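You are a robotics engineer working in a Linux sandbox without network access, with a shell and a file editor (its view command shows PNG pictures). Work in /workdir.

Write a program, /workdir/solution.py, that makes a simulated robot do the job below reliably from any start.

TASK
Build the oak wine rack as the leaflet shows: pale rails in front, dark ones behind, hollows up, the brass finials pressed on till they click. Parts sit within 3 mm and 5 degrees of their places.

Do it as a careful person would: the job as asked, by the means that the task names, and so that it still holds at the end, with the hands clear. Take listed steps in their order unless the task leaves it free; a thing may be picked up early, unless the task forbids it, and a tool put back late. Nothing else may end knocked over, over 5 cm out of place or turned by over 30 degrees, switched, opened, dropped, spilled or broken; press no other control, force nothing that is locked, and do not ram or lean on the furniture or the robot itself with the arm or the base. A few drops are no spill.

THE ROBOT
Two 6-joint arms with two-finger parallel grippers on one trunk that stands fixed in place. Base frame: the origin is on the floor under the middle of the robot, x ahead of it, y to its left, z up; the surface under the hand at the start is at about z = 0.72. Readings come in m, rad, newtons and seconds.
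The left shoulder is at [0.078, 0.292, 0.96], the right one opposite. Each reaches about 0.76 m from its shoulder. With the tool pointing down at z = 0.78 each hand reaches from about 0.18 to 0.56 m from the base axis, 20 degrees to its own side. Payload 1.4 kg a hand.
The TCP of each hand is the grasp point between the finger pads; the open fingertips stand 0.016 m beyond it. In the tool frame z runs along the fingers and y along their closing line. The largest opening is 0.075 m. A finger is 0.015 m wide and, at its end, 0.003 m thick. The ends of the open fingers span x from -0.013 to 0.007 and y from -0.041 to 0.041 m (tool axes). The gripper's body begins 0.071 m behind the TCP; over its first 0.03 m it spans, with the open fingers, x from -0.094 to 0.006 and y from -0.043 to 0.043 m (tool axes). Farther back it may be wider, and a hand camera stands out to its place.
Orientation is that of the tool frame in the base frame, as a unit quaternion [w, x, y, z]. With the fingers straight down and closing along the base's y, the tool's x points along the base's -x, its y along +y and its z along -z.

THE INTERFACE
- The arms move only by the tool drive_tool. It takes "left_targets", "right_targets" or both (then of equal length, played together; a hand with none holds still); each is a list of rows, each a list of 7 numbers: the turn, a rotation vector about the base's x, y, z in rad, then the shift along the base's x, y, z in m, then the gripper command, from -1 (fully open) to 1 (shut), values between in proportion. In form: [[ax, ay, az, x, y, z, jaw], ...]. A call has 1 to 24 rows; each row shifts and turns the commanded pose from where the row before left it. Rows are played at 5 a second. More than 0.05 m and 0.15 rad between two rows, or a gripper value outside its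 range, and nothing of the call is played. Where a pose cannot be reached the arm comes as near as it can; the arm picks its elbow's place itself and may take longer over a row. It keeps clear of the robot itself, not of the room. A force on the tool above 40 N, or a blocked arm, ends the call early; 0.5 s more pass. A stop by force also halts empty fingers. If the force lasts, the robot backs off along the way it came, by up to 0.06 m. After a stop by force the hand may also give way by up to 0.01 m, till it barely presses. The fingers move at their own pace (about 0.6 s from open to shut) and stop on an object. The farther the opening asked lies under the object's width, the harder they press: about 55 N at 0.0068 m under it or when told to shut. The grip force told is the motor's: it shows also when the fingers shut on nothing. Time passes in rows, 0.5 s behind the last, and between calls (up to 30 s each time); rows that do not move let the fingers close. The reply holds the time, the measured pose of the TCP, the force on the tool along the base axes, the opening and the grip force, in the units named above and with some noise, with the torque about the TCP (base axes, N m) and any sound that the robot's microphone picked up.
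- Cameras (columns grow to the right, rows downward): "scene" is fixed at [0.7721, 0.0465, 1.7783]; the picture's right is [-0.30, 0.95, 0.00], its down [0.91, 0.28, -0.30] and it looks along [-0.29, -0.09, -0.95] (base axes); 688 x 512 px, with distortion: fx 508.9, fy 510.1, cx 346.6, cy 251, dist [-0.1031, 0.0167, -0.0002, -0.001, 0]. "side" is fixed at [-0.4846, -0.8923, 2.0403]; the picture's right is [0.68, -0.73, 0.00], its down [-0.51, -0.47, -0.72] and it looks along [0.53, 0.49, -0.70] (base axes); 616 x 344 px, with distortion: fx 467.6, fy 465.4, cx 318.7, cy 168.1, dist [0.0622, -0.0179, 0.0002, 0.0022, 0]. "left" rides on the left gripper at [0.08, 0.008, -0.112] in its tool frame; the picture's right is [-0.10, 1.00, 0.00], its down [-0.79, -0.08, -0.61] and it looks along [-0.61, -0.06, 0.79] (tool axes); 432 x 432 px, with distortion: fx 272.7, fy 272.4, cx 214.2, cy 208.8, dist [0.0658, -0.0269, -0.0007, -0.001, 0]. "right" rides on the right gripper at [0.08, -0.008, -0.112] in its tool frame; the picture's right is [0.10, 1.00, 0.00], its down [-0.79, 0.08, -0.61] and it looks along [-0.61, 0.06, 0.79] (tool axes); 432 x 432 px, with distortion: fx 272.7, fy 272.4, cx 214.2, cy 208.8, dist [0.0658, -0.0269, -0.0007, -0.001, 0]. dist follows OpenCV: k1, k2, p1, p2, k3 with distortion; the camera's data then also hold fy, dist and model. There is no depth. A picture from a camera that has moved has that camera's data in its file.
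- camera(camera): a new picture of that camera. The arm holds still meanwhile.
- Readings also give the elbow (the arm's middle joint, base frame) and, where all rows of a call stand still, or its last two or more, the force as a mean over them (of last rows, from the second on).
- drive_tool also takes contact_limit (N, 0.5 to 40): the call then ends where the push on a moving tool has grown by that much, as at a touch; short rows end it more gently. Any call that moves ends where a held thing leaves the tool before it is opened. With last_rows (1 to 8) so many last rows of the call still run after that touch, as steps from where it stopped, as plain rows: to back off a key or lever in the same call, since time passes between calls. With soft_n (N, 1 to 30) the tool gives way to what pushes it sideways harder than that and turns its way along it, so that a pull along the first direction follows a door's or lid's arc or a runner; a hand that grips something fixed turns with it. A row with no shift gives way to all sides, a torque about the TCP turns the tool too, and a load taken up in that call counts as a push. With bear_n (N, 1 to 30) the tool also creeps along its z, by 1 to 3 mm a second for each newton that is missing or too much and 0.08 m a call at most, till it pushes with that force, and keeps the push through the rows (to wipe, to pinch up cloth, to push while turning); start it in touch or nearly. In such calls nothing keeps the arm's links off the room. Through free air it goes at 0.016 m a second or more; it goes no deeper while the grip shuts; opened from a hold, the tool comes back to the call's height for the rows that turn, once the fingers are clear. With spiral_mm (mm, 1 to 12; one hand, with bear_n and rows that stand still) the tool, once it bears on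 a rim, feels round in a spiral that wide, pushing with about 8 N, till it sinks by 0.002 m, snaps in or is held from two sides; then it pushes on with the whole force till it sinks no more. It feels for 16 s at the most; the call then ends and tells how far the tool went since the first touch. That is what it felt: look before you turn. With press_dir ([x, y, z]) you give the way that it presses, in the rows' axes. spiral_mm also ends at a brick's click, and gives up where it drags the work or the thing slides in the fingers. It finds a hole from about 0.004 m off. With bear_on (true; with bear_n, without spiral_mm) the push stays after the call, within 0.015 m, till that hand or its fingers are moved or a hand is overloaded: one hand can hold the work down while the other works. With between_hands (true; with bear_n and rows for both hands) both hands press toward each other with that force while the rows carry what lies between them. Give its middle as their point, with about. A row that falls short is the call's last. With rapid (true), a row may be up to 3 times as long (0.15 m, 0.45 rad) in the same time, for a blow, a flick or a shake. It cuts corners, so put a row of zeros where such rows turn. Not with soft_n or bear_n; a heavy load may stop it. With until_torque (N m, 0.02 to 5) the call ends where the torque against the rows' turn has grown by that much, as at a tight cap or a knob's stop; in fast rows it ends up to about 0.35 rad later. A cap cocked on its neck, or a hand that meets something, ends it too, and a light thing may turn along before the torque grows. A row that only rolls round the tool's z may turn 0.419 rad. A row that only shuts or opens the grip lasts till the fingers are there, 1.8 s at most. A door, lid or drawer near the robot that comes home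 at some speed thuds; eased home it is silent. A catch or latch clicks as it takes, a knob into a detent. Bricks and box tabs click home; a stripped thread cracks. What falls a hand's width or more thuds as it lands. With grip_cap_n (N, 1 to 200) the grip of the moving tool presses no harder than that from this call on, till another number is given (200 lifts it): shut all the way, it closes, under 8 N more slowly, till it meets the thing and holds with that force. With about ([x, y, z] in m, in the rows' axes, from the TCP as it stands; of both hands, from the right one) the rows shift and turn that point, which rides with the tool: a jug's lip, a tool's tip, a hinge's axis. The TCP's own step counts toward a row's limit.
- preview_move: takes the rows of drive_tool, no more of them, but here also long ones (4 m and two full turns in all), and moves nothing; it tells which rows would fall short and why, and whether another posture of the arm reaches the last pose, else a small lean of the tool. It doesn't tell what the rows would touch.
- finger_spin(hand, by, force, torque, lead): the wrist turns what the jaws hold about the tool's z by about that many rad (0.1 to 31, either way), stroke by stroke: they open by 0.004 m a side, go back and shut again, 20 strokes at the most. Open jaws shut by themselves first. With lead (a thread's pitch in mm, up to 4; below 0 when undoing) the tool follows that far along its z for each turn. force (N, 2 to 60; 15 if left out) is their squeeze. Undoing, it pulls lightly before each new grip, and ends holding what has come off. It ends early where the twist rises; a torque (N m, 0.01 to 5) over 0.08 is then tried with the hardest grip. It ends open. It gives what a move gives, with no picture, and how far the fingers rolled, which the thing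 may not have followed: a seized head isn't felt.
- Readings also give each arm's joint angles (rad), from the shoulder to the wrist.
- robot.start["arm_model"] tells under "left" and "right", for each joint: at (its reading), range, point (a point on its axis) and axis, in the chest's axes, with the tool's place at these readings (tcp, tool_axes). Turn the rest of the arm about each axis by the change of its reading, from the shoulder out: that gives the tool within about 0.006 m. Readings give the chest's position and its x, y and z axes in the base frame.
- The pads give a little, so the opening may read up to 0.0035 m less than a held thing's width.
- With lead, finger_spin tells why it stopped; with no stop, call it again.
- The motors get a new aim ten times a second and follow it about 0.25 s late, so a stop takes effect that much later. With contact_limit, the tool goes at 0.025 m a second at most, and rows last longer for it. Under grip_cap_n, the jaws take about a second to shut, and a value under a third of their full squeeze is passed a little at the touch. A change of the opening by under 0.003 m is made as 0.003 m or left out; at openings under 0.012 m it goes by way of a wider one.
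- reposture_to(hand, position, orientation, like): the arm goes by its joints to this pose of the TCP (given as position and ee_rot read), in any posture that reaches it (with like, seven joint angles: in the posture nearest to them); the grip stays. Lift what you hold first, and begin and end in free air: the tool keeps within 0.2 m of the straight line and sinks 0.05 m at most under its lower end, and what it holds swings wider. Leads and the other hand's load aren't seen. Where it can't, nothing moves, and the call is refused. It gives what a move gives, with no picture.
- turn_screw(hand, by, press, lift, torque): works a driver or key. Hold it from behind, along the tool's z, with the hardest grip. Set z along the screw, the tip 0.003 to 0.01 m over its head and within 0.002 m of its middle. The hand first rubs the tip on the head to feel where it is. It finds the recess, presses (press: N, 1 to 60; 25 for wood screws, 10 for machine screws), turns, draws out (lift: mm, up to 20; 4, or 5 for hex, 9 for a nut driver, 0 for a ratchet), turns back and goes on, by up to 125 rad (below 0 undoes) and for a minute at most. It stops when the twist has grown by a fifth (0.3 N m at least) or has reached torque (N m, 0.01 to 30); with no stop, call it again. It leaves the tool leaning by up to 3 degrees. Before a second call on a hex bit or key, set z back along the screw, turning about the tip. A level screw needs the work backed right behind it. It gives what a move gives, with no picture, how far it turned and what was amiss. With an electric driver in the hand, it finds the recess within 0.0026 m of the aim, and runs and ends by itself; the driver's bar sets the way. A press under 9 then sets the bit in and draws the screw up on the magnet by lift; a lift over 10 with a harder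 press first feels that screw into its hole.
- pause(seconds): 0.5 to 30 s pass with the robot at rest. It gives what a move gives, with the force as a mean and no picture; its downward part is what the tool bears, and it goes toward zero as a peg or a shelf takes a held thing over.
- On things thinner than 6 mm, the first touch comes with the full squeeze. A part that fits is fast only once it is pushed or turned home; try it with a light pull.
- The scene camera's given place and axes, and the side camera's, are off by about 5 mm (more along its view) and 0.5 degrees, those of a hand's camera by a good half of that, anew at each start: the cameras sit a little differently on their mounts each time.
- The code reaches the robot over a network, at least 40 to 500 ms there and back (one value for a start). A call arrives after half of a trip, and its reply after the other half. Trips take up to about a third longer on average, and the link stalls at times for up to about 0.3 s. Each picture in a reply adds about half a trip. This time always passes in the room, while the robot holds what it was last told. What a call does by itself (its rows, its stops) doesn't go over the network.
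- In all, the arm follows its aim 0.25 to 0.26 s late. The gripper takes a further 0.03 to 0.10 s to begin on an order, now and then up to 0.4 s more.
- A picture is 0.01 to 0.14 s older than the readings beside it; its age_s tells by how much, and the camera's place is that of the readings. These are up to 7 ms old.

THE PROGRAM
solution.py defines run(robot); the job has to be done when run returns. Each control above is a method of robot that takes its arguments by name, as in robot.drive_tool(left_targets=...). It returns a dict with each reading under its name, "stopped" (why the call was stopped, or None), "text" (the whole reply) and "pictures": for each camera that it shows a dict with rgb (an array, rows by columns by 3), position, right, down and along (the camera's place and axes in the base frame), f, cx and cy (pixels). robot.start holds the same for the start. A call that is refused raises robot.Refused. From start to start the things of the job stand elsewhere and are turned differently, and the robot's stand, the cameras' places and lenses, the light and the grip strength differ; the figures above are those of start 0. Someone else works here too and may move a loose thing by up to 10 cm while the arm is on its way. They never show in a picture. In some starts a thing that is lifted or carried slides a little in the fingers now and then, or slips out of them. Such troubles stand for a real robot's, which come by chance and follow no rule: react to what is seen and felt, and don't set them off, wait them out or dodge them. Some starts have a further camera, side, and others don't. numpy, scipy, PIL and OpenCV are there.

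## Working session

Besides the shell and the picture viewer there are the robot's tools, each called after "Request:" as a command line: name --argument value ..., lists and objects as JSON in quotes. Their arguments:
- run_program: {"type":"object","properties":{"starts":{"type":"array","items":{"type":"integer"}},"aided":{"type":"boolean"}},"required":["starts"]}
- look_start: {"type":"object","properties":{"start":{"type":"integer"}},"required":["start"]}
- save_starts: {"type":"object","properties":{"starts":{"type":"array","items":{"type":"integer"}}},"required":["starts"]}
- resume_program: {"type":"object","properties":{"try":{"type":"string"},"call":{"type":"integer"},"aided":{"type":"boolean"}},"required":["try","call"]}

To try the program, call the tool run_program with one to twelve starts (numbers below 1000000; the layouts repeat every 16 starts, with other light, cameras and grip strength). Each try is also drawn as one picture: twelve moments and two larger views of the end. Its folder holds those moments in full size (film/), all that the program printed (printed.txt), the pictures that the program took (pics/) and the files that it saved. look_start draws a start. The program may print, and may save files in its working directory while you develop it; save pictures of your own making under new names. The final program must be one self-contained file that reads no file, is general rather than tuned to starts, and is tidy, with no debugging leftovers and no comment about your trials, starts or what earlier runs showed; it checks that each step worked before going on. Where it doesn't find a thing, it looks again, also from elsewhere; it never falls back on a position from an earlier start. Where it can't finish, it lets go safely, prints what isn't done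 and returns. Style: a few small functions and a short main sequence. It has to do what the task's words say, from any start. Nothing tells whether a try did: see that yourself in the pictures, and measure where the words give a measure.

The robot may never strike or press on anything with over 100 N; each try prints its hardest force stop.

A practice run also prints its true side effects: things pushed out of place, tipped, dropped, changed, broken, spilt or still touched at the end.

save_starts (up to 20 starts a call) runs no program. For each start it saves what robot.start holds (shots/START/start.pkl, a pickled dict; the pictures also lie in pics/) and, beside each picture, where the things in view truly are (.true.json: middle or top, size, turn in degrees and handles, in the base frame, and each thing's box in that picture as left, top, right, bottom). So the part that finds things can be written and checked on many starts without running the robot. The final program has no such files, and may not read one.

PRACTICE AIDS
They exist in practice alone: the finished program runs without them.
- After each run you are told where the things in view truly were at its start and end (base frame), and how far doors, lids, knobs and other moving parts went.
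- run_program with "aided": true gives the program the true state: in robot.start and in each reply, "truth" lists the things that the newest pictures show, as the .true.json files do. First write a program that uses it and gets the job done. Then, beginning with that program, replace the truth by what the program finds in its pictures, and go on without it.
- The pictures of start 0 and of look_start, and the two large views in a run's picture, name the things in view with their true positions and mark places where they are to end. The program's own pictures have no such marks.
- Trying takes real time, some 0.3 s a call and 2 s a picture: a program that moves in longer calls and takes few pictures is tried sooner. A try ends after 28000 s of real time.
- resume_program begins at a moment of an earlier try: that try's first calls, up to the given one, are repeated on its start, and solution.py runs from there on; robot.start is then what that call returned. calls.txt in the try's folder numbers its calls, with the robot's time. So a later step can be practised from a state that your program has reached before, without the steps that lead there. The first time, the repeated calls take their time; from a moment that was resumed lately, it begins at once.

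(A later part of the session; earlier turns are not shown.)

```bash
cd /workdir && cat src/k_job.py && sed -n '/^def find_parts/,$p' src/h_search.py
```

```text
# ---------------------------------------------------------------- the job

UNSEEN = Shape([box((-260, 200), (-450, 450), (-60, 120), "table")])
TIPPY = (("tie", 90), ("finial", 180))


def on_base(rig, part):
    """Points on a part's surface in the base's frame."""
    return apply(inv(rig.base.pose) @ part.pose, part.shape.skin)


def surroundings(rig):
    """The table and, as a slope close behind the mat, the leaflet; a part that lies there pushes the slope back."""
    points = max([on_base(rig, part) / MM for part in rig.loose()] + [np.zeros((1, 3))], key=lambda p: p[:, 0].max())
    ys, feet = [-900, *(points[:, 1].mean() + [-200, 200]), 900], [135, max(135, points[:, 0].max() + 20), 135]
    slopes = [[(x, y, z) for x, z in ((foot, -18), (foot + 365, -18), (foot + 365, 600)) for y in ys[k:k + 2]]
              for k, foot in enumerate(feet)]
    solids = [box((-260, 600), (-900, 900), (-60, -18), "table")] + [convex(np.array(s) * MM, "table") for s in slopes]
    return Thing("surroundings", Shape(solids), rig.base.pose)


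def take_stock(rig, name):
    """Take a picture, forget the loose parts that it contradicts, and look in it for all that are lost."""
    view = rig.view(name)
    edges = rig.study([view])
    if name == "scene":
        rig.records.clear()
    if (support(edges) or 0) < 0.55:
        return False
    for part in rig.loose():
        if part not in rig.unchecked and support(edges, part, 40) is not None and support(edges, part) < 0.3:
            rig.lose(part)
    rig.records.append(Record(view, rig.base))
    for kind in COUNTS:
        find_parts(rig, view, kind)
    rig.fixtures[-1] = surroundings(rig)
    return True


def survey(rig, spot, arm=None):
    """Look with a hand's camera at a place on the mat, keeping above all that may stand there."""
    points = apply(rig.base.pose, np.add(spot, [(0.04, 0, 0), (-0.04, 0, 0), (0, 0.04, 0), (0, -0.04, 0)]))
    arm = arm or rig.arms[int(points[:, 1].mean() < 0)]
    park(rig, rig.other(arm))
    for _ in range(2):
        if watch(rig, arm, points, [Thing("unseen", UNSEEN, rig.base.pose)]) and take_stock(rig, arm.side):
            return True
        arm.shunned.append(arm.q)
    return False


def get_bearings(rig):
    """Find the kit, and learn how the arms' readings differ from the truth."""
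    rig.fixtures.append(Thing("unseen", UNSEEN, pose(WORKPLACE)))
    for arm in rig.arms:
        rig.find_fingers(arm, rig.robot.start["pictures"][arm.side])
        rig.anchor(arm)
    for arm in sorted(rig.arms, key=lambda arm: -arm.sign * arm.pose[1, 3]):
        park(rig, arm)
    if not any(find_base(rig, rig.view(name)) for name in ("scene", "left", "right", "scene")):
        raise Trouble("the base board is not in sight")
    rig.fixtures[-1] = surroundings(rig)
    take_stock(rig, "scene")
    for arm in rig.arms:
        spots = [(x, y * arm.sign, 0) for x, y in ((-0.05, 0.05), (-0.15, 0.27), (0, 0.27))]
        looks = [take_stock(rig, arm.side)] + [survey(rig, spot, arm) for spot in spots]
        if sum(looks) < 2:
            raise Trouble(f"the {arm.side} camera does not agree with the others")
    if rig.lost:
        search(rig)


def check_parts(rig):
    """Look from near by at the parts that have been seen only from afar."""
    for _ in range(8):
        if rig.unchecked:
            spot = on_base(rig, rig.unchecked[0]).mean(0)
            survey(rig, spot)
            rig.unchecked = [part for part in rig.unchecked if np.linalg.norm(on_base(rig, part).mean(0) - spot) > 0.02]


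def search(rig):
    """Look for lost parts from above, and then from near by, beginning where they were last."""
    for arm in rig.arms:
        park(rig, arm)
    take_stock(rig, "scene")
    spots = [np.array([x, y, 0]) for x in (-0.17, -0.03, 0.11) for y in (-0.4, -0.24, -0.08, 0.08, 0.24, 0.4)]
    while spots and not any(arm.held for arm in rig.arms):
        check_parts(rig)
        if not rig.lost:
            break
        last = on_base(rig, rig.lost[-1]).mean(0)
        spots.sort(key=lambda spot: np.linalg.norm(spot - last))
        survey(rig, spots.pop(0))


def seat_holds(rig, seat, arm, grips):
    shorts = (0, 0.01, 0.02, 0.03) if seat.depth > 0.04 else (0,)
    return holds(arm, seat.kind, grips, seated_pose(rig, seat), seat.depth + 0.02, rig.obstacles(), shorts)


def onward_cost(kind, place, hold, offers):
    """What it costs to go on to the seat with this hold, or else to lay the part a quarter turn nearer to upright."""
    rest = at_rest(SHAPES[kind], 90 * (place[2, 2] < -0.5))
    detour = 9 + 3 * (rest @ twins(kind) @ hold.grip.tool)[:, 2, 2].min()
    return min((offer.cost for offer in offers if (offer.arm, offer.grip) == (hold.arm, hold.grip)), default=detour)


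def picks_at(rig, part, place, grips):
    things, grips = rig.obstacles(but=[part]), [grip for grip in grips if grip.pickable]
    return [hold for arm in rig.arms for hold in holds(arm, part.kind, grips, place, 0.04, things)]


def passable(rig, picks, offers):
    """The picks from which the part can be passed to an offered hold, with what that costs, the easiest first."""
    distinct = {(hold.arm, hold.grip): (cost, part, hold) for cost, part, hold in reversed(picks)}
    for cost, part, hold in sorted(distinct.values(), key=first)[:30]:
        if meeting := find_meeting(rig, hold.arm, hold.grip, part.kind, offers, rig.obstacles(but=[part])):
            yield cost + meeting.cost, part, hold


def room_between(part, other, rise=0.0):
    return clearance([still(other)], apply(raised(part.pose, rise), part.shape.skin), enough=0.1)


def uncovered(rig, part):
    return all(other is part or room_between(part, other, 0.01) > -0.004 for other in rig.loose())


def possible_picks(rig, parts):
    """Holds on those of the parts that no other lies on; tighter ones only where there are no easier."""
    parts = [part for part in parts if uncovered(rig, part)]
    tiers = ([(part, hold) for part in parts for hold in picks_at(rig, part, part.pose, grips_of(part.kind, spare))]
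             for spare in SPARES)
    return next(filter(None, tiers), [])


def has_strayed(rig, part):
    """Whether a part lies on the base board or off the mat."""
    points = on_base(rig, part)
    return (np.abs(points[:, :2]) < [0.1, 0.125]).all(1).any() or off_mat(points).max() > 0.01


def choose_pick(rig, seat, offers):
    """The part and the hold that lead most easily to a hold at the seat, or None."""
    goal, parts = peg_tips(rig, seat).mean(0), rig.loose(seat.kind)
    picks = possible_picks(rig, [part for part in parts if has_strayed(rig, part)]) or possible_picks(rig, parts)
    if not picks:
        return None
    picks = [(hold.cost + 5 * np.linalg.norm((part.pose[:3, 3] - goal)[:2]), part, hold) for part, hold in picks]
    picks.sort(key=first)
    plans = [(cost + hold.grip.cost + onward_cost(part.kind, part.pose, hold, offers), part, hold)
             for cost, part, hold in picks]
    if min(map(first, plans)) > picks[0][0] + 1.6:
        plans += itertools.islice(passable(rig, picks, offers), 6)
    return min(plans, key=first)[1:]


def ways_to_push(rig, part):
    """Holds from which a rail can be pushed lengthwise, each with its cost and the pose that the rail gets to."""
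    things, grips = rig.obstacles(but=[part]), pushing_grips(part.kind)
    for arm, twin, distance in itertools.product(rig.arms, twins(part.kind), (0.035, 0.05, 0.065)):
        places = np.array([part.pose @ pose(-twin[:3, 0] * share * distance) for share in (0, 0.5, 1)])
        swept = carry(raised(places, 0.002), part.shape.skin)
        overhang = off_mat(apply(inv(rig.base.pose), swept)).max()
        if overhang < 0.06 and clearance(rig.known(but=[part]), swept) > -0.004:
            tools = places @ twin @ np.array([grip.tool for grip in grips])[:, None]
            q = arm.joints_for(np.concatenate([tools, backed(tools, 0.045)], 1))
            for grip, rows, effort in zip(grips, q, arm.effort(q)):
                if effort < np.inf and (room := arm.room(rows, 0, things)) > 0.002:
                    cost = effort + tightness(room, grip) + 20 * overhang - 30 * distance
                    yield cost, part, Hold(arm, grip, twin, cost), places[-1]


def make_room(rig, kind):
    """Push a rail lengthwise so that an end stands out; else choose a pick that takes a neighbour out of the way."""
    parts = rig.loose(kind)
    if ways := [way for part in parts if "rail" in kind and uncovered(rig, part) for way in ways_to_push(rig, part)]:
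        _, part, hold, goal = min(ways, key=first)
        push_along(rig, part, hold, goal)
        raise Trouble(f"a {kind} had to be pushed clear", part)
    rooms = {other: min((room_between(part, other) for part in parts), default=1) for other in rig.loose()}
    if picks := possible_picks(rig, [other for other in rooms if rooms[other] < 0.03]):
        return min(picks, key=lambda pick: 100 * rooms[pick[0]] + pick[1].cost)
    raise Impasse(f"no {kind} can be picked up")


def present_grip(arm):
    return Grip(inv(arm.held.local), arm.grip.width, 0, arm.grip.pickable)


def meeting_from_above(rig, arm):
    """A way to pass the held part to any grip of the other hand that comes from above, or None."""
    kind, other = arm.held.kind, rig.other(arm)
    grips = [grip for grip in grips_of(kind, SPARES[0]) if grip.pickable and grip.tool[2, 2] < -0.5]
    takes = rig.random.permutation([Hold(other, grip, None, 0) for grip in grips])
    return find_meeting(rig, arm, present_grip(arm), kind, takes, rig.obstacles())


def deliver(rig, seat, arm, offers):
    """Bring the held part to its seat, by way of the other hand where that is easier; else lay it down more handily."""
    for passes in range(3):
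        grip, other = present_grip(arm), rig.other(arm)
        own = seat_holds(rig, seat, arm, [grip])
        park(rig, other)
        easy = own and own[0].cost < 1.5
        meeting = None if easy else find_meeting(rig, arm, grip, seat.kind, offers, rig.obstacles())
        if own and not (meeting and meeting.cost < own[0].cost and not passes):
            return place(rig, seat, own[0])
        if not meeting and not passes:
            meeting = meeting_from_above(rig, arm)
        if not meeting:
            break
        hand_over(rig, arm, meeting)
        arm = other
    put_down(rig, arm, offers)


def free_places(rig, part, tilt):
    """Poses in which a part, tipped so, could rest on the mat clear of all else, in random order."""
    things = rig.obstacles()
    grid = np.arange(-0.19, 0.11, 0.02), np.arange(-0.34, 0.35, 0.02), range(0, 360, 45)
    for x, y, yaw in rig.random.permutation(list(itertools.product(*grid))):
        T = pose([x, y, 0], turn(Z * yaw * DEG)) @ at_rest(part.shape, tilt)
        on_mat = (np.abs(apply(T, part.shape.bounds)[:, :2] + [0.045, 0]) < [0.16, 0.335]).all()
        if on_mat and clearance(things, apply(rig.base.pose @ raised(T, 0.02), part.shape.skin)) > 0.019:
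            yield rig.base.pose @ T


def ways_down(rig, arm, places, offers):
    """Ways to lay the held part at some of the places, each with its cost of going on to one of the offered holds."""
    part, things, wanted = arm.held, rig.obstacles(), list(dict.fromkeys(offer.grip for offer in offers))
    ways = ((T, hold) for T in places
            for hold in holds(arm, part.kind, [present_grip(arm)], T, 0.04, things, (0, 0.005, 0.015, 0.03)))
    for T, hold in itertools.islice(ways, 20):
        onward = [again.cost + onward_cost(part.kind, T, again, offers) for again in picks_at(rig, part, T, wanted)]
        yield hold.cost - T[2, 2] + min(onward, default=12), T, hold


def put_down(rig, arm, offers=()):
    """Lay the held part on the mat as handily as can be, or back where it was; else pass it to the other hand."""
    part, options = arm.held, []
    for tilt in RESTS[part.kind]:
        if not (options and (part.kind, tilt) in TIPPY):
            options += ways_down(rig, arm, free_places(rig, part, tilt), offers)
    options = options or list(ways_down(rig, arm, [rig.vacated], offers))
    if not options:
        if meeting := meeting_from_above(rig, arm):
            hand_over(rig, arm, meeting)
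        raise Trouble(f"the {arm.side} hand cannot put the {part.kind} down")
    _, T, hold = min(options, key=first)
    rig.travel(arm, arm.joints_for(raised(T, 0.04) @ hold.tool))
    rig.look([arm.side], [part])
    rig.slide(arm, raised(T, hold.short - 0.001) @ hold.twin @ inv(part.local), 0.04, free=False)
    let_go(rig, arm, T @ hold.twin, hold.short)
    part.loosen(RESTING)
    rig.unchecked.append(part)


def fetch(rig, seat, offers):
    """Pick up a part for the seat, or one that keeps the hands from it."""
    take_stock(rig, "scene")
    check_parts(rig)
    choice = choose_pick(rig, seat, offers)
    if not choice:
        search(rig)
        choice = choose_pick(rig, seat, offers) or make_room(rig, seat.kind)
    part, hold = choice
    park(rig, rig.other(hold.arm))
    pick(rig, part, hold)


def work_on(rig, seat):
    """Take a seat as far towards done as all goes well."""
    if not seat.part:
        offers = [hold for arm in rig.arms for hold in seat_holds(rig, seat, arm, grips_of(seat.kind, SPARES[0]))]
        offers.sort(key=lambda hold: hold.cost + hold.grip.cost)
        if not any(arm.held for arm in rig.arms):
            fetch(rig, seat, offers)
        arm = next(arm for arm in rig.arms if arm.held)
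        if arm.held.kind == seat.kind and arm.mishaps < 3:
            deliver(rig, seat, arm, offers)
        else:
            put_down(rig, arm)
    if seat.part:
        drive_home(rig, seat)


def seen_again(rig, seat):
    """Look at a fitted part from other places; returns whether it is in its seat."""
    part = seat.part
    for arm in rig.arms * 2:
        park(rig, rig.other(arm))
        if seen(rig, watch(rig, arm, apply(part.pose, part.shape.bounds), []) + ["scene"], part):
            return astray(rig, part, seat) < 0.004
        arm.shunned.append(arm.q)
    return False


def empty_first(rig):
    return sorted(rig.arms, key=lambda arm: bool(arm.held))


def get_clear(rig):
    """Open an empty hand that touches something and draw it back; lift a held part off what it touches."""
    for arm in empty_first(rig):
        arm.shunned.append(arm.q)
        arm.mishaps += 1
        for _ in range(3 if arm.held else 1):
            if arm.room(arm.q, arm.opening, rig.obstacles(None if arm.held else arm), arm.held) < 0.01:
                with contextlib.suppress(Trouble):
                    if not arm.held and arm.opening > 0.008:
                        rig.drive(arm, [arm.aim], max(arm.opening, 0.044))
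                    rig.slide(arm, raised(arm.pose, 0.028) if arm.held else backed(arm.pose, 0.04), free=False)
        rig.anchor(arm)


def recover(rig, seat, doubtful):
    """Get the hands clear and find out how things lie now."""
    get_clear(rig)
    if doubtful in rig.parts and not doubtful.carrier and not (doubtful is seat.part and seen_again(rig, seat)):
        rig.lose(doubtful)
        seat.part = None
    search(rig)


def fill(rig, seat):
    """Work on a seat, getting over troubles on the way; returns whether it is done."""
    for arm in rig.arms:
        arm.shunned.clear()
    for _ in range(14):
        try:
            work_on(rig, seat)
        except Trouble as trouble:
            print(f"{seat.kind}, tier {seat.tier + 1}: {trouble}")
            with contextlib.suppress(Trouble):
                recover(rig, seat, trouble.part)
        if seat.done:
            break
    return seat.done


def leave(rig):
    """Lay down what is still held, and take the hands away."""
    for arm in empty_first(rig) * 4:
        try:
            if arm.held:
                put_down(rig, arm)
            park(rig, arm)
        except Trouble:
            get_clear(rig)


def run(robot):
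    rig = Rig(robot)
    try:
        get_bearings(rig)
        for seat in rig.seats:
            if not fill(rig, seat) and seat.kind != "finial":
                break
    except (Trouble, Impasse) as trouble:
        print(trouble)
    leave(rig)
    undone = [f"{seat.kind} (tier {seat.tier + 1})" for seat in rig.seats if not seat.done]
    print("Not done: " + ", ".join(undone) if undone else "The rack is built.")
def find_parts(rig, view, kind):
    """Settle anew where the lost parts of a kind lie, and the unchecked ones that the newest picture shows."""
    shape, newest = SHAPES[kind], rig.records[-1]
    doubted = [part for part in rig.unchecked if part.kind == kind and newest.sharpness(shape, part.pose) > 1]
    lost = [part for part in rig.lost if part.kind == kind]
    if not doubted + lost:
        return
    newest.seek(shape, rig.known())
    spots = patches(rig, newest, kind, len(lost) + 1) + [part.pose for part in doubted]
    for part in doubted:
        rig.lose(part)
    for record in rig.records:
        record.seek(shape, rig.known())
    findings = sorted((found for T in spots for found in examine(rig, kind, T)), key=score_of, reverse=True)
    fitting = (found for found in findings if found.agreement > 0.55 and plausible(rig, shape, found.pose))
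    for part, found in zip(doubted + lost, fitting):
        part.reset(found.pose, found.doubt)
        fit_alone(part, [view], rig.known())
        rig.lost.remove(part)
        rig.parts.append(part)
        if len(rig.records) < 2 or max(record.sharpness(shape, part.pose) for record in rig.records) < 2:
            rig.unchecked.append(part)
```

```bash
cd /workdir && cat src/h_search.py && cat src/h_rig.py
```

```text
# ---------------------------------------------------------------- finding things

CELL = 3 * MM
GRID = np.moveaxis(np.mgrid[-0.4:0.4:CELL, -0.7:0.7:CELL, 0:1][..., 0], 0, -1)
TO_TINT = np.array([[1 / 3, 1 / 3, 1 / 3], [1, -1, 0], [0, 1, -1]], np.float32)
TINTS = {"grey": [(1.0, 0.0, 0.0), (0.3, 0.02, 0.02)], "green": [(0.64, -0.068, 0.24), (0.22, 0.02, 0.07)],
         "pale": [(1.15, 0.178, 0.192), (0.34, 0.028, 0.03)], "dark": [(0.57, 0.209, 0.169), (0.23, 0.045, 0.05)],
         "oak": [(0.68, 0.281, 0.307), (0.24, 0.045, 0.05)], "brass": [(0.76, 0.171, 0.425), (0.35, 0.05, 0.11)]}
RAIL_RESTS = {0: [0], 90: [0, 180], 180: [0]}
RESTS = {"dark rail": RAIL_RESTS, "pale rail": RAIL_RESTS, "post": {0: [0], 90: [0, 180]}, "tie": {0: [0], 90: [0]},
         "finial": {0: [0], 90: range(0, 360, 45), 180: [0]}}
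ROLLS = {"dark rail": range(0, 360, 45), "pale rail": range(0, 360, 45), "tie": range(0, 180, 30)}


def off_mat(points):
    """How far points in the base's frame lie beyond the mat's edge."""
    return (np.abs(points[..., :2] + [0.045, 0]) - [0.165, 0.374]).max(-1)


def density(tint, usual, deviation):
    return (1 + (((tint - usual) / deviation) ** 2).sum(-1) / 8) ** -5.5 / np.prod(deviation)


def likenesses(view, base):
    """How likely each pixel has each colour of the kit; the mat tells the light's tint, the table the background."""
    eye, shown = apply(inv(base.pose), view.pose[:3, 3]), view.free > 0
    rays = view.rays(np.argwhere(view.free >= 0)[:, ::-1] * 1.0).reshape(view.rgb.shape) @ base.pose[:3, :3]
    outside = off_mat(eye + rays * eye[2] / np.maximum(-rays[..., 2:], 0.01))
    rgb = cv2.GaussianBlur(view.rgb.astype(np.float32), (0, 0), 0.7)
    mat = np.vstack([rgb[shown & (outside < 0)], PALETTE["grey"]])
    warmth = (mat[:, 0] - mat[:, 2]) / (mat.mean(1) + 30)
    tint = rgb / np.median(mat[warmth < np.percentile(warmth, 12) + 0.05], 0) @ TO_TINT.T
    table = np.vstack([tint[shown & (0.02 < outside) & (outside < 0.12)], TINTS["grey"][0]])
    usual = np.median(table, 0)
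    background = density(tint, usual, np.median(np.abs(table - usual), 0) + (0.1, 0.02, 0.02)) * (outside > 0)
    densities = {colour: density(tint, *TINTS[colour]) for colour in TINTS}
    total = sum(densities.values()) + background + 10
    return {colour: (share / total).astype(np.float32) for colour, share in densities.items()}


class Record(View):
    """A view that is kept for the search, with its camera fixed where it was."""

    def __init__(self, view, base):
        vars(self).update(vars(view), camera=self, likeness=likenesses(view, base), clue=None)
        self.free = cv2.erode(view.free, np.ones((9, 9)))

    def motion(self):
        return 0

    def seek(self, shape, known):
        """Mark the pixels that may show an unknown thing of this shape's colour, and those that can tell at all."""
        colour = shape.solids[0].colour
        telling = np.pad(self.blot(self.free.astype(np.float32), known, colour)[1:-1, 1:-1], 1)
        self.clue = np.dstack([self.likeness[colour] * telling, telling])

    def sharpness(self, shape, T):
        """How large and how fully it would show a shape."""
        points = apply(T, spine(shape, 0.01))
        return self.shows(self.project(points)).mean() ** 2 / np.linalg.norm(points.mean(0) - self.pose[:3, 3])


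def scan(view, likeness, points, yaws, around, width):
    """Poses near a place at which the points, turned by some yaw, lie on patches of that width; the best first."""
    cells = GRID + around

    @functools.lru_cache(None)
    def layer(height):
        pixels = view.project(cells.reshape(-1, 3) + Z * height)
        image = view.sample(likeness, pixels.reshape(*cells.shape[:2], 2))
        image *= view.shows(pixels, 0).reshape(image.shape)
        return cv2.GaussianBlur(image, (0, 0), 1.7) - cv2.GaussianBlur(image, (0, 0), width / CELL)

    scores = np.array([sum(np.roll(layer(round(z, 3)), (-round(x / CELL), -round(y / CELL)), (0, 1))
                           for x, y, z in points @ turn(Z * yaw).T) for yaw in yaws]) / len(points)
    best = scores.max(0)
    peaks = np.argwhere((best >= cv2.dilate(best, np.ones((11, 11)))) & (best > 0.1))
    peaks = peaks[np.argsort(-best[tuple(peaks.T)])]
    return [pose(cells[i, j], turn(Z * yaws[scores[:, i, j].argmax()])) for i, j in peaks]


def find_base(rig, view):
    """Find the base board by its colour and fit the mat round it; it then fixes the frame for all else."""
    red, green, blue = np.moveaxis(view.rgb.astype(np.float32), 2, 0)
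    greenness = np.clip(20 * (green - np.maximum(red, blue)) / (green + 30), 0, 1)
    points = np.array(list(itertools.product(np.linspace(-92, 92, 9), np.linspace(-117, 117, 11), [16]))) * MM
    for T in scan(view, greenness, points, np.arange(-60, 61, 2) * DEG, WORKPLACE, 0.15)[:3]:
        rig.base.reset(T, spread([5 * MM, 5 * MM, 0], [0, 0, 1.5 * DEG]))
        if (support(best_fit(rig.belief, [view], [rig.base], doubts=[(rig.base.slot, RESTING)])) or 0) > 0.55:
            rig.belief.fix(rig.base.slot)
            return True
    return False


def at_rest(shape, tilt):
    """The pose of a shape that lies on level ground with its middle over the origin, tipped about its x."""
    T = pose(R=turn(X * tilt * DEG)) @ pose(-shape.bounds.mean(0))
    return raised(T, -apply(T, shape.edges[:, :3])[:, 2].min())


def floor_under(rig, shape, T):
    """The height of the highest of table, mat and board under a shape."""
    points = apply(T, spine(shape, 0.004)) * [1, 1, 0] + 2 * Z
    return max(2 - min(cast([rig.base], point, -Z[None])[0][0] for point in points), rig.base.pose[2, 3] - 0.018)


def within_reach(rig, T):
    """Whether a place lies over the table, near enough for a hand."""
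    far = min(np.linalg.norm(T[:3, 3] - arm.foot[:3, 3]) for arm in rig.arms)
    return far < 0.75 and apply(inv(rig.base.pose), T[:3, 3])[0] > -0.245


def plausible(rig, shape, T):
    """Whether a part could lie there: within reach, on something and not in it."""
    skin, bones = apply(T, shape.skin), apply(T, np.vstack([shape.edges[::4, :3], spine(shape, 0.01)]))
    ground = skin[:, 2].min() - rig.base.pose[2, 3] + 0.018
    borne = -0.01 < ground and min(ground, clearance(rig.known(), skin)) < 0.01
    return within_reach(rig, T) and borne and clearance(rig.known(), bones) > -0.004


def patches(rig, record, kind, count):
    """Rough poses in which a part would cover unexplained patches of its colour."""
    shape, eye, origin, found = SHAPES[kind], record.pose[:3, 3], rig.base.pose[:3, 3], []
    for tilt in (0, 90) if kind == "post" else (0,):
        points = apply(at_rest(shape, tilt), spine(shape, 0.022))
        yaws = np.arange(0, np.pi, CELL / (np.abs(points[:, :2]).max() + 0.001))
        peaks = (T @ at_rest(shape, tilt) for T in scan(record, record.clue[..., 0], points, yaws, origin, 0.02))
        for T in itertools.islice((T for T in peaks if within_reach(rig, T)), count):
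            rise = floor_under(rig, shape, T) - origin[2]
            found.append(pose((eye - T[:3, 3]) * rise / (eye[2] - T[2, 3])) @ T)
    return found


def fullness(records, shape, poses):
    """For each pose, how much of the shape would lie on its colour, as far as the pictures can tell."""
    points = carry(poses, shape.skin[::len(shape.skin) // 40 + 1])
    clues = sum(record.sample(record.clue, record.project(points).reshape(len(poses), -1, 2)) for record in records)
    return clues[..., 0].mean(1) / (clues[..., 1].mean(1) + 0.5)


def resting_ways(rig, kind, T):
    """The poses in which a part can rest on level ground at about this place."""
    shape = SHAPES[kind]
    x, y, _ = apply(T, shape.bounds.mean(0))
    ground = pose([x, y, floor_under(rig, shape, T)], turn(Z * np.arctan2(T[1, 0], T[0, 0])))
    return [ground @ pose(R=turn(Z * yaw * DEG)) @ at_rest(shape, tilt)
            for tilt, yaws in RESTS[kind].items() for yaw in yaws]


def swung(shape, T, angle):
    """A pose turned about the shape's middle, in its own axes."""
    middle = pose(shape.bounds.mean(0))
    return T @ middle @ pose(R=turn(angle)) @ inv(middle)


def tipped_ways(kind, T):
    """Poses in which a part that seems to rest here would be tipped a little, as over the mat's edge."""
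    shape = SHAPES[kind]
    sizes = np.ptp(shape.bounds, axis=0)
    axes = np.eye(3)[np.argsort(np.abs(T[2, :3]))[:2]]
    return [T] + [swung(shape, T, sign * axis * min(0.35, 0.022 / (sizes * (1 - axis)).max()))
                  for axis in axes for sign in (1, -1)]


def leaning_ways(rig, kind, T):
    """Poses round this one, at any height and slant, in which a part would match its colour in all pictures."""
    shape, poses = SHAPES[kind], T[None]
    longest = np.ptp(shape.bounds, axis=0).argmax()
    sight, swing = unit(rig.records[-1].pose[:3, 3] - T[:3, 3]), 0.04 / np.abs(shape.bounds).max()
    for size in (1, 0.7, 0.5, 0.3, 0.2, 0.1, 0.05):
        noise, more = rig.random.normal(size=(1200, 7)) * size, poses[np.arange(1200) % len(poses)]
        more[:, :3, 3] += 0.015 * noise[:, :3] + 0.04 * noise[:, 6:] * sight
        more[:, :3, :3] = Rotation.from_rotvec(swing * noise[:, 3:6]).as_matrix() @ more[:, :3, :3]
        poses = np.vstack([poses, more[more[:, 2, 3] > TABLE - 0.01]])
        broadside = np.linalg.norm(np.cross(poses[:, :3, longest], sight), axis=1)
        poses = poses[np.argsort(-fullness(best_records(rig, shape, poses[0], 5), shape, poses) * broadside)[:20]]
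    return [swung(shape, poses[0], X * roll * DEG) for roll in ROLLS.get(kind, (0, 180))]


def best_records(rig, shape, T, count):
    return sorted(rig.records, key=lambda record: -record.sharpness(shape, T))[:count]


def fit_alone(part, views, known):
    """Fit one part among the known things; returns how well its edges agree."""
    edges = fit(part.belief, views, lambda view, _: Edges(view, [part], 2, known), (7, 4, 2.5, 2))
    weights = [np.where(e.shading, 0.5, 1) * min(1, 60 / (len(e.shading) + 1)) for e in edges]
    return sum(e.hits() @ weight for e, weight in zip(edges, weights)) / (sum(map(np.sum, weights)) + 4)


@dataclass
class Finding:
    pose: np.ndarray
    doubt: np.ndarray
    agreement: float
    score: float


def try_pose(rig, kind, T, resting):
    """Fit a part to the best pictures from a guessed pose; the likelier ways to lie score a little higher."""
    shape = SHAPES[kind]
    swing = min(0.3, 4 * MM / np.abs(shape.bounds).max())
    doubt = spread([3 * MM, 3 * MM, 0.3 * MM], [0.003, 0.003, swing])
    if not resting:
        doubt = spread(3 * MM, [0.2 if kind in ROLLS else swing, swing, swing], T[:3, :3])
    part, records = Frame(Belief(1), T, doubt, None, kind, shape), best_records(rig, shape, T, 3)
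    agreement = fit_alone(part, records, rig.known())
    agreement *= min(1, fullness(records, shape, part.pose[None])[0] / 0.25)
    return Finding(part.pose, doubt, agreement, agreement + resting * (0.06 + 0.04 * (T[2, 2] > 0.9)))


def examine(rig, kind, T):
    """The best way for a part to rest at about this pose and, unless that is convincing, to lean there."""
    found = [max((try_pose(rig, kind, way, True) for way in resting_ways(rig, kind, T)), key=score_of)]
    if found[0].agreement < 0.78 and len(rig.records) > 1:
        ways = leaning_ways(rig, kind, T) + tipped_ways(kind, found[0].pose)
        found.append(max((try_pose(rig, kind, way, False) for way in ways), key=score_of))
    return found


def look_alikes(rig, part):
    """Other poses in which a part would show much the same edges: end for end, shifted lengthwise or rolled over."""
    if part.kind == "finial":
        ways = [] if part.carrier else resting_ways(rig, part.kind, part.pose)
        return [T for T in ways if T[:3, 2] @ part.pose[:3, 2] < 0.5]
    sizes = np.ptp(part.shape.bounds, axis=0)
    shifted = [part.pose @ pose(sizes * (sizes == sizes.max()) * 0.04 * k) for k in range(-10, 11) if k]
    return shifted + [swung(part.shape, part.pose, X * roll * DEG) for roll in (90, 180, 270) if "rail" in part.kind]


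def adopt_rival(rig, views, part):
    """Take the look-alike pose of a part that close views clearly favour, if any; returns whether there is one."""
    records = [Record(view, rig.base) for view in views]
    others = rig.known(but=[part])
    doubt = spread([2 * MM, 2 * MM, (2 if part.carrier else 0.5) * MM], [0.01, 0.01, 0.2])
    trials = [Frame(Belief(1), T, doubt, None, part.kind, part.shape) for T in [part.pose] + look_alikes(rig, part)]
    scores = np.array([fit_alone(trial, records, others) for trial in trials])
    same = np.array([np.abs(gap(trial.pose, part.pose) / np.repeat([4 * MM, 0.5], 3)).max() < 1 for trial in trials])
    upright = np.array([trial.pose[2, 2] > 0.9 for trial in trials])
    best = np.argmax(scores + 0.08 * same + 0.05 * upright / len(views))
    if not same[best]:
        part.reset(part.local @ inv(part.pose) @ trials[best].pose, doubt, part.carrier)
    return not same[best]


def find_parts(rig, view, kind):
    """Settle anew where the lost parts of a kind lie, and the unchecked ones that the newest picture shows."""
    shape, newest = SHAPES[kind], rig.records[-1]
    doubted = [part for part in rig.unchecked if part.kind == kind and newest.sharpness(shape, part.pose) > 1]
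    lost = [part for part in rig.lost if part.kind == kind]
    if not doubted + lost:
        return
    newest.seek(shape, rig.known())
    spots = patches(rig, newest, kind, len(lost) + 1) + [part.pose for part in doubted]
    for part in doubted:
        rig.lose(part)
    for record in rig.records:
        record.seek(shape, rig.known())
    findings = sorted((found for T in spots for found in examine(rig, kind, T)), key=score_of, reverse=True)
    fitting = (found for found in findings if found.agreement > 0.55 and plausible(rig, shape, found.pose))
    for part, found in zip(doubted + lost, fitting):
        part.reset(found.pose, found.doubt)
        fit_alone(part, [view], rig.known())
        rig.lost.remove(part)
        rig.parts.append(part)
        if len(rig.records) < 2 or max(record.sharpness(shape, part.pose) for record in rig.records) < 2:
            rig.unchecked.append(part)
# ---------------------------------------------------------------- both arms and the cameras

TABLE = 0.72
WORKPLACE = np.array([0.5, 0, TABLE + 18 * MM])
RESTING = spread([2 * MM, 2 * MM, 0], [0, 0, 0.02])
CREEPING = spread([0.2 * MM, 0.1 * MM, 0.2 * MM], np.array([0.1, 0.3, 0.1]) * DEG)
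SLIPPING = spread([2 * MM, 0.2 * MM, 2 * MM], np.array([0.5, 3, 0.5]) * DEG)
REACH = np.array([1.0, 1.0, 0.8, 0.5, 0.4, 0.3])


class Trouble(Exception):
    """A step did not go as planned; that may put a part's place in doubt."""

    def __init__(self, why, part=None):
        super().__init__(why)
        self.part = part


class Impasse(Exception):
    """The job cannot go on."""


def still(part):
    """A part as a thing that stays where it is now believed to be."""
    return Thing(part.kind, part.shape, part.pose)


def apart(a, b):
    """The distance between joint angles, each weighted by how much of the arm it moves."""
    return np.linalg.norm((a - b) * REACH, axis=-1)


def between(a, b, step):
    """Rows of joint angles from a to b."""
    return np.linspace(a, b, int(apart(a, b) / step) + 2)


def find_path(start, goal, free, random):
    """Joint waypoints from start to goal whose legs are all free, by growing a tree from each end."""
    if free(start, goal):
        return [start, goal]
    trees = [[[start]], [[goal]]]
    for k in range(400):
        grown, other = trees[k % 2], trees[1 - k % 2]
        wish = start + (goal - start) * random.uniform(-0.1, 1.1)
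        wish += random.normal(size=6) * (0.1 + k / 400) / REACH ** 0.5
        wish = np.clip(wish, LIMITS[0] + 0.15, LIMITS[1] - 0.15)
        branch = min(grown, key=lambda path: apart(path[-1], wish))
        tip = branch[-1] + (wish - branch[-1]) * min(1, random.uniform(0.1, 0.6) / apart(branch[-1], wish))
        if free(branch[-1], tip):
            grown.append(branch + [tip])
            partner = min(other, key=lambda path: apart(path[-1], tip))
            if free(partner[-1], tip):
                return shorten((grown[-1] + partner[::-1])[::-1 if k % 2 else 1], free)
    return None


def shorten(path, free):
    """The path without the waypoints that can be skipped."""
    if len(path) < 3:
        return path
    onward = next((k for k in range(len(path) - 1, 1, -1) if free(path[0], path[k])), 1)
    return [path[0]] + shorten(path[onward:], free)


def improve(path, free, hazard, random):
    """Bend a joint path bit by bit so that it stays free and gathers less hazard on its way."""
    def cost(*points):
        return sum(apart(a, b) * hazard(np.linspace(a, b, 9)[1::2]).mean() for a, b in zip(points, points[1:]))

    for longest, size in ((1.0, 0.25), (0.4, 0.12), (0.25, 0.06)):
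        path = [point for a, b in zip(path, path[1:]) for point in between(a, b, longest)[:-1]] + path[-1:]
        for k in random.permutation(list(range(1, len(path) - 1)) * 40):
            a, old, b = path[k - 1:k + 2]
            new = old + ((a + b) / 2 - old) * random.uniform() ** 2 + random.normal(size=6) * size * random.uniform()
            if margin(new) > 0.1 and cost(a, new, b) < cost(a, old, b) and free(a, new) and free(new, b):
                path[k] = new
    return path


def paced(path, speed):
    """A joint path cut into rows that start and end gently."""
    fine = np.vstack([between(a, b, 0.004) for a, b in zip(path, path[1:])])
    tools = link_poses(fine)[6]
    shifts = np.linalg.norm(np.diff(tools[:, :3, 3], axis=0), axis=1)
    turns = Rotation.from_matrix(tools[1:, :3, :3] @ tools[:-1, :3, :3].transpose(0, 2, 1)).magnitude()
    gone = np.r_[0, np.cumsum(np.maximum(shifts, turns / 3))]
    count = int(1.3 * gone[-1] / (0.2 * speed)) + 1
    share = np.arange(1, count + 1) / count
    share -= 0.3 * np.sin(2 * np.pi * share) / (2 * np.pi)
    return np.stack([np.interp(share * gone[-1], gone, column) for column in fine.T], 1)


class Rig:
    """The robot with all that it believes about itself and the kit."""

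    def __init__(self, robot):
        self.robot, self.belief, self.random = robot, Belief(32), np.random.default_rng(0)
        self.arms = [Arm(self.belief, robot.start, side) for side in ("left", "right")]
        self.overhead = Frame(self.belief, View(robot.start["pictures"]["scene"]).pose, spread(6 * MM, 0.6 * DEG))
        chest = pose(robot.start["chest position"])
        self.fixtures = [Thing("stand", STAND, chest), Thing("stand", STAND, chest, berth=0.01, as_read=True)]
        self.base = Frame(self.belief, pose(-Z), np.zeros((6, 6)), None, "base", BASE)
        self.lost = [Frame(self.belief, pose(), RESTING, None, kind, SHAPES[kind])
                     for kind, count in COUNTS.items() for _ in range(count)]
        self.parts, self.unchecked, self.records, self.seats = [], [], [], rack_seats()
        self.reply, self.snapped, self.vacated = robot.start, False, None

    def other(self, arm):
        return self.arms[arm is self.arms[0]]

    def obstacles(self, arm=None, but=()):
        """All that an arm must keep clear of; with no arm given, all but the arms."""
        carriers = (None, self.other(arm)) if arm else (None,)
        parts = [part for part in self.parts if part not in but and part.carrier in carriers]
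        return [still(part) for part in [self.base] + parts] + self.fixtures + (self.other(arm).bulk() if arm else [])

    def known(self, but=()):
        return [still(part) for part in [self.base] + self.parts if part not in but]

    def loose(self, kind=None):
        """The known parts that are neither held nor fitted."""
        fitted = [seat.part for seat in self.seats]
        return [part for part in self.parts if part not in fitted and not part.carrier and kind in (None, part.kind)]

    def lose(self, part):
        self.parts.remove(part)
        self.unchecked = [other for other in self.unchecked if other is not part]
        self.lost.append(part)
        part.reset(part.pose, RESTING)

    def order(self, control, **arguments):
        """Make a move and take in its readings; returns why it ended early, if it did."""
        try:
            reply = self.reply = control(**arguments)
        except self.robot.Refused as refusal:
            return str(refusal)
        self.snapped |= "snap" in str(reply.get("heard"))
        why = reply["stopped"] or next((name for name in reply if "out of reach" in name), None)
        for arm in self.arms:
            arm.read(read_pose(reply, arm.side), arm.angles(reply[arm.side + "_joint angles"]), 0.0007)
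            arm.opening = reply[arm.side + "_gripper_width"]
            if arm.held and arm.opening < max(arm.grip.width - 0.008, 0.004):
                why = self.slipped(arm)
        return why

    def slipped(self, arm):
        """Take in that the fingers have closed farther: the part is gone, or a post is caught by its thin end."""
        part = arm.held
        if part.kind == "post" and 0.006 < arm.opening < 0.011:
            part.reset(part.local @ pose(Z * (inv(part.local)[2, 3] - part.shape.bounds[-1, 2])), 4 * SLIPPING, arm)
            arm.grip = replace(arm.grip, width=10 * MM)
            return "the post has slid down in the fingers"
        self.lose(part)
        arm.held = None
        return "the part has slipped out of the fingers"

    def drive(self, arm, aims, opening=None, rest=2, rapid=False):
        """Aim at rows of joint angles, then rest for some rows."""
        arm.asked = arm.asked if opening is None else opening
        commands = [np.clip(aim + arm.brace(aim), LIMITS[0] + 0.002, LIMITS[1] - 0.002) for aim in aims]
        tools = link_poses(np.vstack([arm.command] + commands + commands[-1:] * rest))[6]
        rows = []
        for a, b in zip(tools, tools[1:]):
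            shift, angle = np.split(gap(b, a), 2)
            count = int(max(np.linalg.norm(shift) / 0.049, np.linalg.norm(angle) / 0.148) / (3 if rapid else 1)) + 1
            rows += [[*(angle / count).tolist(), *(shift / count).tolist(), max(1 - arm.asked / 0.0375, -1.0)]] * count
        for k in range(0, len(rows), 24):
            if why := self.order(self.robot.drive_tool, **{arm.side + "_targets": rows[k:k + 24]}, rapid=rapid):
                self.anchor(arm)
                raise Trouble(why)
        arm.aim, arm.command = aims[-1], commands[-1]

    def follow(self, arm, path, speed, opening=None):
        """Go along joint waypoints, leading each joint by what its friction holds it back."""
        rows, lead, aims = paced([arm.q, *path], speed), np.clip(arm.aim - arm.q, -2.5 * LAG, 2.5 * LAG), []
        for a, b in zip(np.vstack([arm.q, rows]), rows):
            lead = lead + (arm.lag(np.sign(b - a)) - lead) * np.clip(np.abs(b - a) / 0.003, 0, 1)
            aims.append(b + lead)
        self.drive(arm, aims, opening)

    def slide(self, arm, goal, speed=0.06, free=True):
        """Go in a straight line to a true pose of the tool."""
        tool, before = arm.pose, arm.q
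        path = arm.joints_for(np.array([nudge(tool, share * gap(goal, tool)) for share in np.linspace(0.2, 1, 5)]))
        if margin(path).min() < 0:
            raise Trouble("out of reach")
        self.follow(arm, path, speed)
        if free:
            arm.learn_lags(before)

    def step(self, arm, change, free=True):
        """Turn some joints a little, and leave the others stuck."""
        lead, lag, before = arm.aim - arm.q, arm.lag(np.sign(change)), arm.q
        self.drive(arm, [arm.aim + change + np.where(lag * lead >= 0.6 * lag ** 2, 0, 0.9 * lag - lead)])
        if free:
            arm.learn_lags(before)

    def settle(self, arm, errors, tolerance):
        """Shrink errors, given with their slopes by the joints, by the few joints whose jerks cost least."""
        for _ in range(10):
            error, J = errors()
            if np.linalg.norm(error) < tolerance or arm.strained():
                break
            plans = []
            for used in itertools.product((0, 1), repeat=6):
                change = np.linalg.solve((J * used).T @ (J * used) + 0.03 ** 2 * np.eye(6), (J * used).T @ error)
                jerks = J * used * JERK * np.where(change * (arm.aim - arm.q) > 0, 1, 1.5)
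                plans.append((((error - J @ change) ** 2).sum() + (jerks ** 2).sum(), change))
            cost, change = min(plans, key=lambda plan: plan[0])
            if cost > 0.85 * error @ error:
                break
            self.step(arm, np.where(np.abs(change) > 1e-6, change, 0))
        return np.linalg.norm(errors()[0])

    def settle_at(self, arm, goal, tolerance=0.0018):
        weights = np.repeat([1, 0.06], 3)

        def errors():
            return gap(goal, arm.pose) * weights, arm.jacobian(arm.pose[:3, 3]) * weights[:, None]

        return self.settle(arm, errors, tolerance)

    def anchor(self, arm):
        """Command the arm by an absolute pose, so that its command is known again."""
        q = np.clip(arm.q, LIMITS[0] + 0.02, LIMITS[1] - 0.02)
        tool = arm.foot @ link_poses(q)[6, 0]
        quaternion = np.roll(Rotation.from_matrix(tool[:3, :3]).as_quat(), 1)
        self.order(self.robot.reposture_to, hand=arm.side, position=tool[:3, 3].tolist(),
                   orientation=quaternion.tolist(), like=list(self.reply[arm.side + "_joint angles"]))
        arm.aim = arm.command = q

    def hazard(self, shape, poses):
        """How bad a fall would be from each pose: high up, near the mat's edge, into the rack, onto what can tip."""
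        to_base, points = inv(self.base.pose), spine(shape, 0.08)
        points = carry(to_base @ poses, points).reshape(len(poses), -1, 3)
        level = points[..., :2]
        outside = np.linalg.norm(np.maximum(np.abs(level - [-0.03, 0]) - [0.1, 0.28], 0), axis=2)
        inside = np.clip(([0.1, 0.15] - np.abs(level)).min(2) / 0.04, 0, 1) * (points.shape[1] < 3)
        tippy = [apply(to_base, part.pose[:3, 3])[:2] for part in self.loose() if part.kind in ("post", "finial")]
        crowded = sum(np.exp(-((level - spot) ** 2).sum(2) / 0.05 ** 2) for spot in tippy)
        return ((0.5 + points[..., 2] / 0.1) * (1 + outside / 0.05 + inside + crowded)).mean(1)

    def plan(self, arm, goal, opening):
        """Joint waypoints that keep the arm and its load clear of everything, and the load low over the mat."""
        things, ends, load = self.obstacles(arm), np.array([arm.q, goal]), arm.held
        rooms = np.array([arm.room(end, opening, things, load) for end in ends]) - 0.002

        def free(growth, a, b):
            rows = between(a, b, 0.03)
            spare = (rooms + growth * apart(rows[:, None], ends)).min(1, keepdims=True)
            ample = 0.015 + growth / 8 * (1 + len(arm.shunned))
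            return arm.room(rows, opening, things, load, np.minimum(spare, ample)) > 0

        def hazard(rows):
            return self.hazard(load.shape, arm.links(rows)[6] @ load.local)

        for clear in (functools.partial(free, growth) for growth in (0.1, 0.03, 0)):
            if path := find_path(arm.q, goal, clear, self.random):
                return improve(path, clear, hazard, self.random) if load else path
        raise Trouble("no free way")

    def travel(self, arm, goal, opening=None):
        """Go to joint angles, gently with a load."""
        if margin(goal) < 0:
            raise Trouble("out of reach")
        path = self.plan(arm, goal, max(arm.opening, opening or 0))
        arm.lags = (arm.lags + LAG) / 2
        self.follow(arm, path[1:], 0.1 if arm.held else 0.18, opening)
        if arm.strained():
            raise Trouble(f"the {arm.side} arm is held back")

    def view(self, name):
        """A new picture, with what the robot covers in it masked."""
        view = View(self.robot.camera(camera=name)["pictures"][name], self.overhead)
        for arm in self.arms:
            if arm.side == name:
                arm.read(view.pose @ inv(arm.mount), arm.q, 0.0002)
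                view.camera = arm.camera
        view.pose = view.camera.pose
        view.blot(view.free, [thing for arm in self.arms for thing in arm.body()[-1 if arm.side == name else 0:]])
        return view

    def look(self, names, watched=()):
        """Take pictures and correct the belief by them; returns the edges that were sought."""
        return self.study([self.view(name) for name in names], watched)

    def study(self, views, watched=()):
        for part in watched:
            part.loosen(CREEPING if part.carrier else RESTING / 100)
        cameras = [view.camera for view in views]
        doubts = [(arm.drift, np.diag(DRIFT ** 2)) for arm in self.arms if arm.camera in cameras]
        doubts += [(part.slot, SLIPPING if part.carrier else RESTING) for part in watched]
        return best_fit(self.belief, views, [self.base] + self.parts, watched, doubts, 4 if watched else 8)

    def find_fingers(self, arm, picture):
        """Learn how a hand's camera sits from where it shows the fingers."""
        view = View(picture, arm.camera)
        fit(self.belief, [view], lambda view, _: FingerEdges(view, arm), (20, 14, 10, 7, 5, 3, 2, 2, 2))
```

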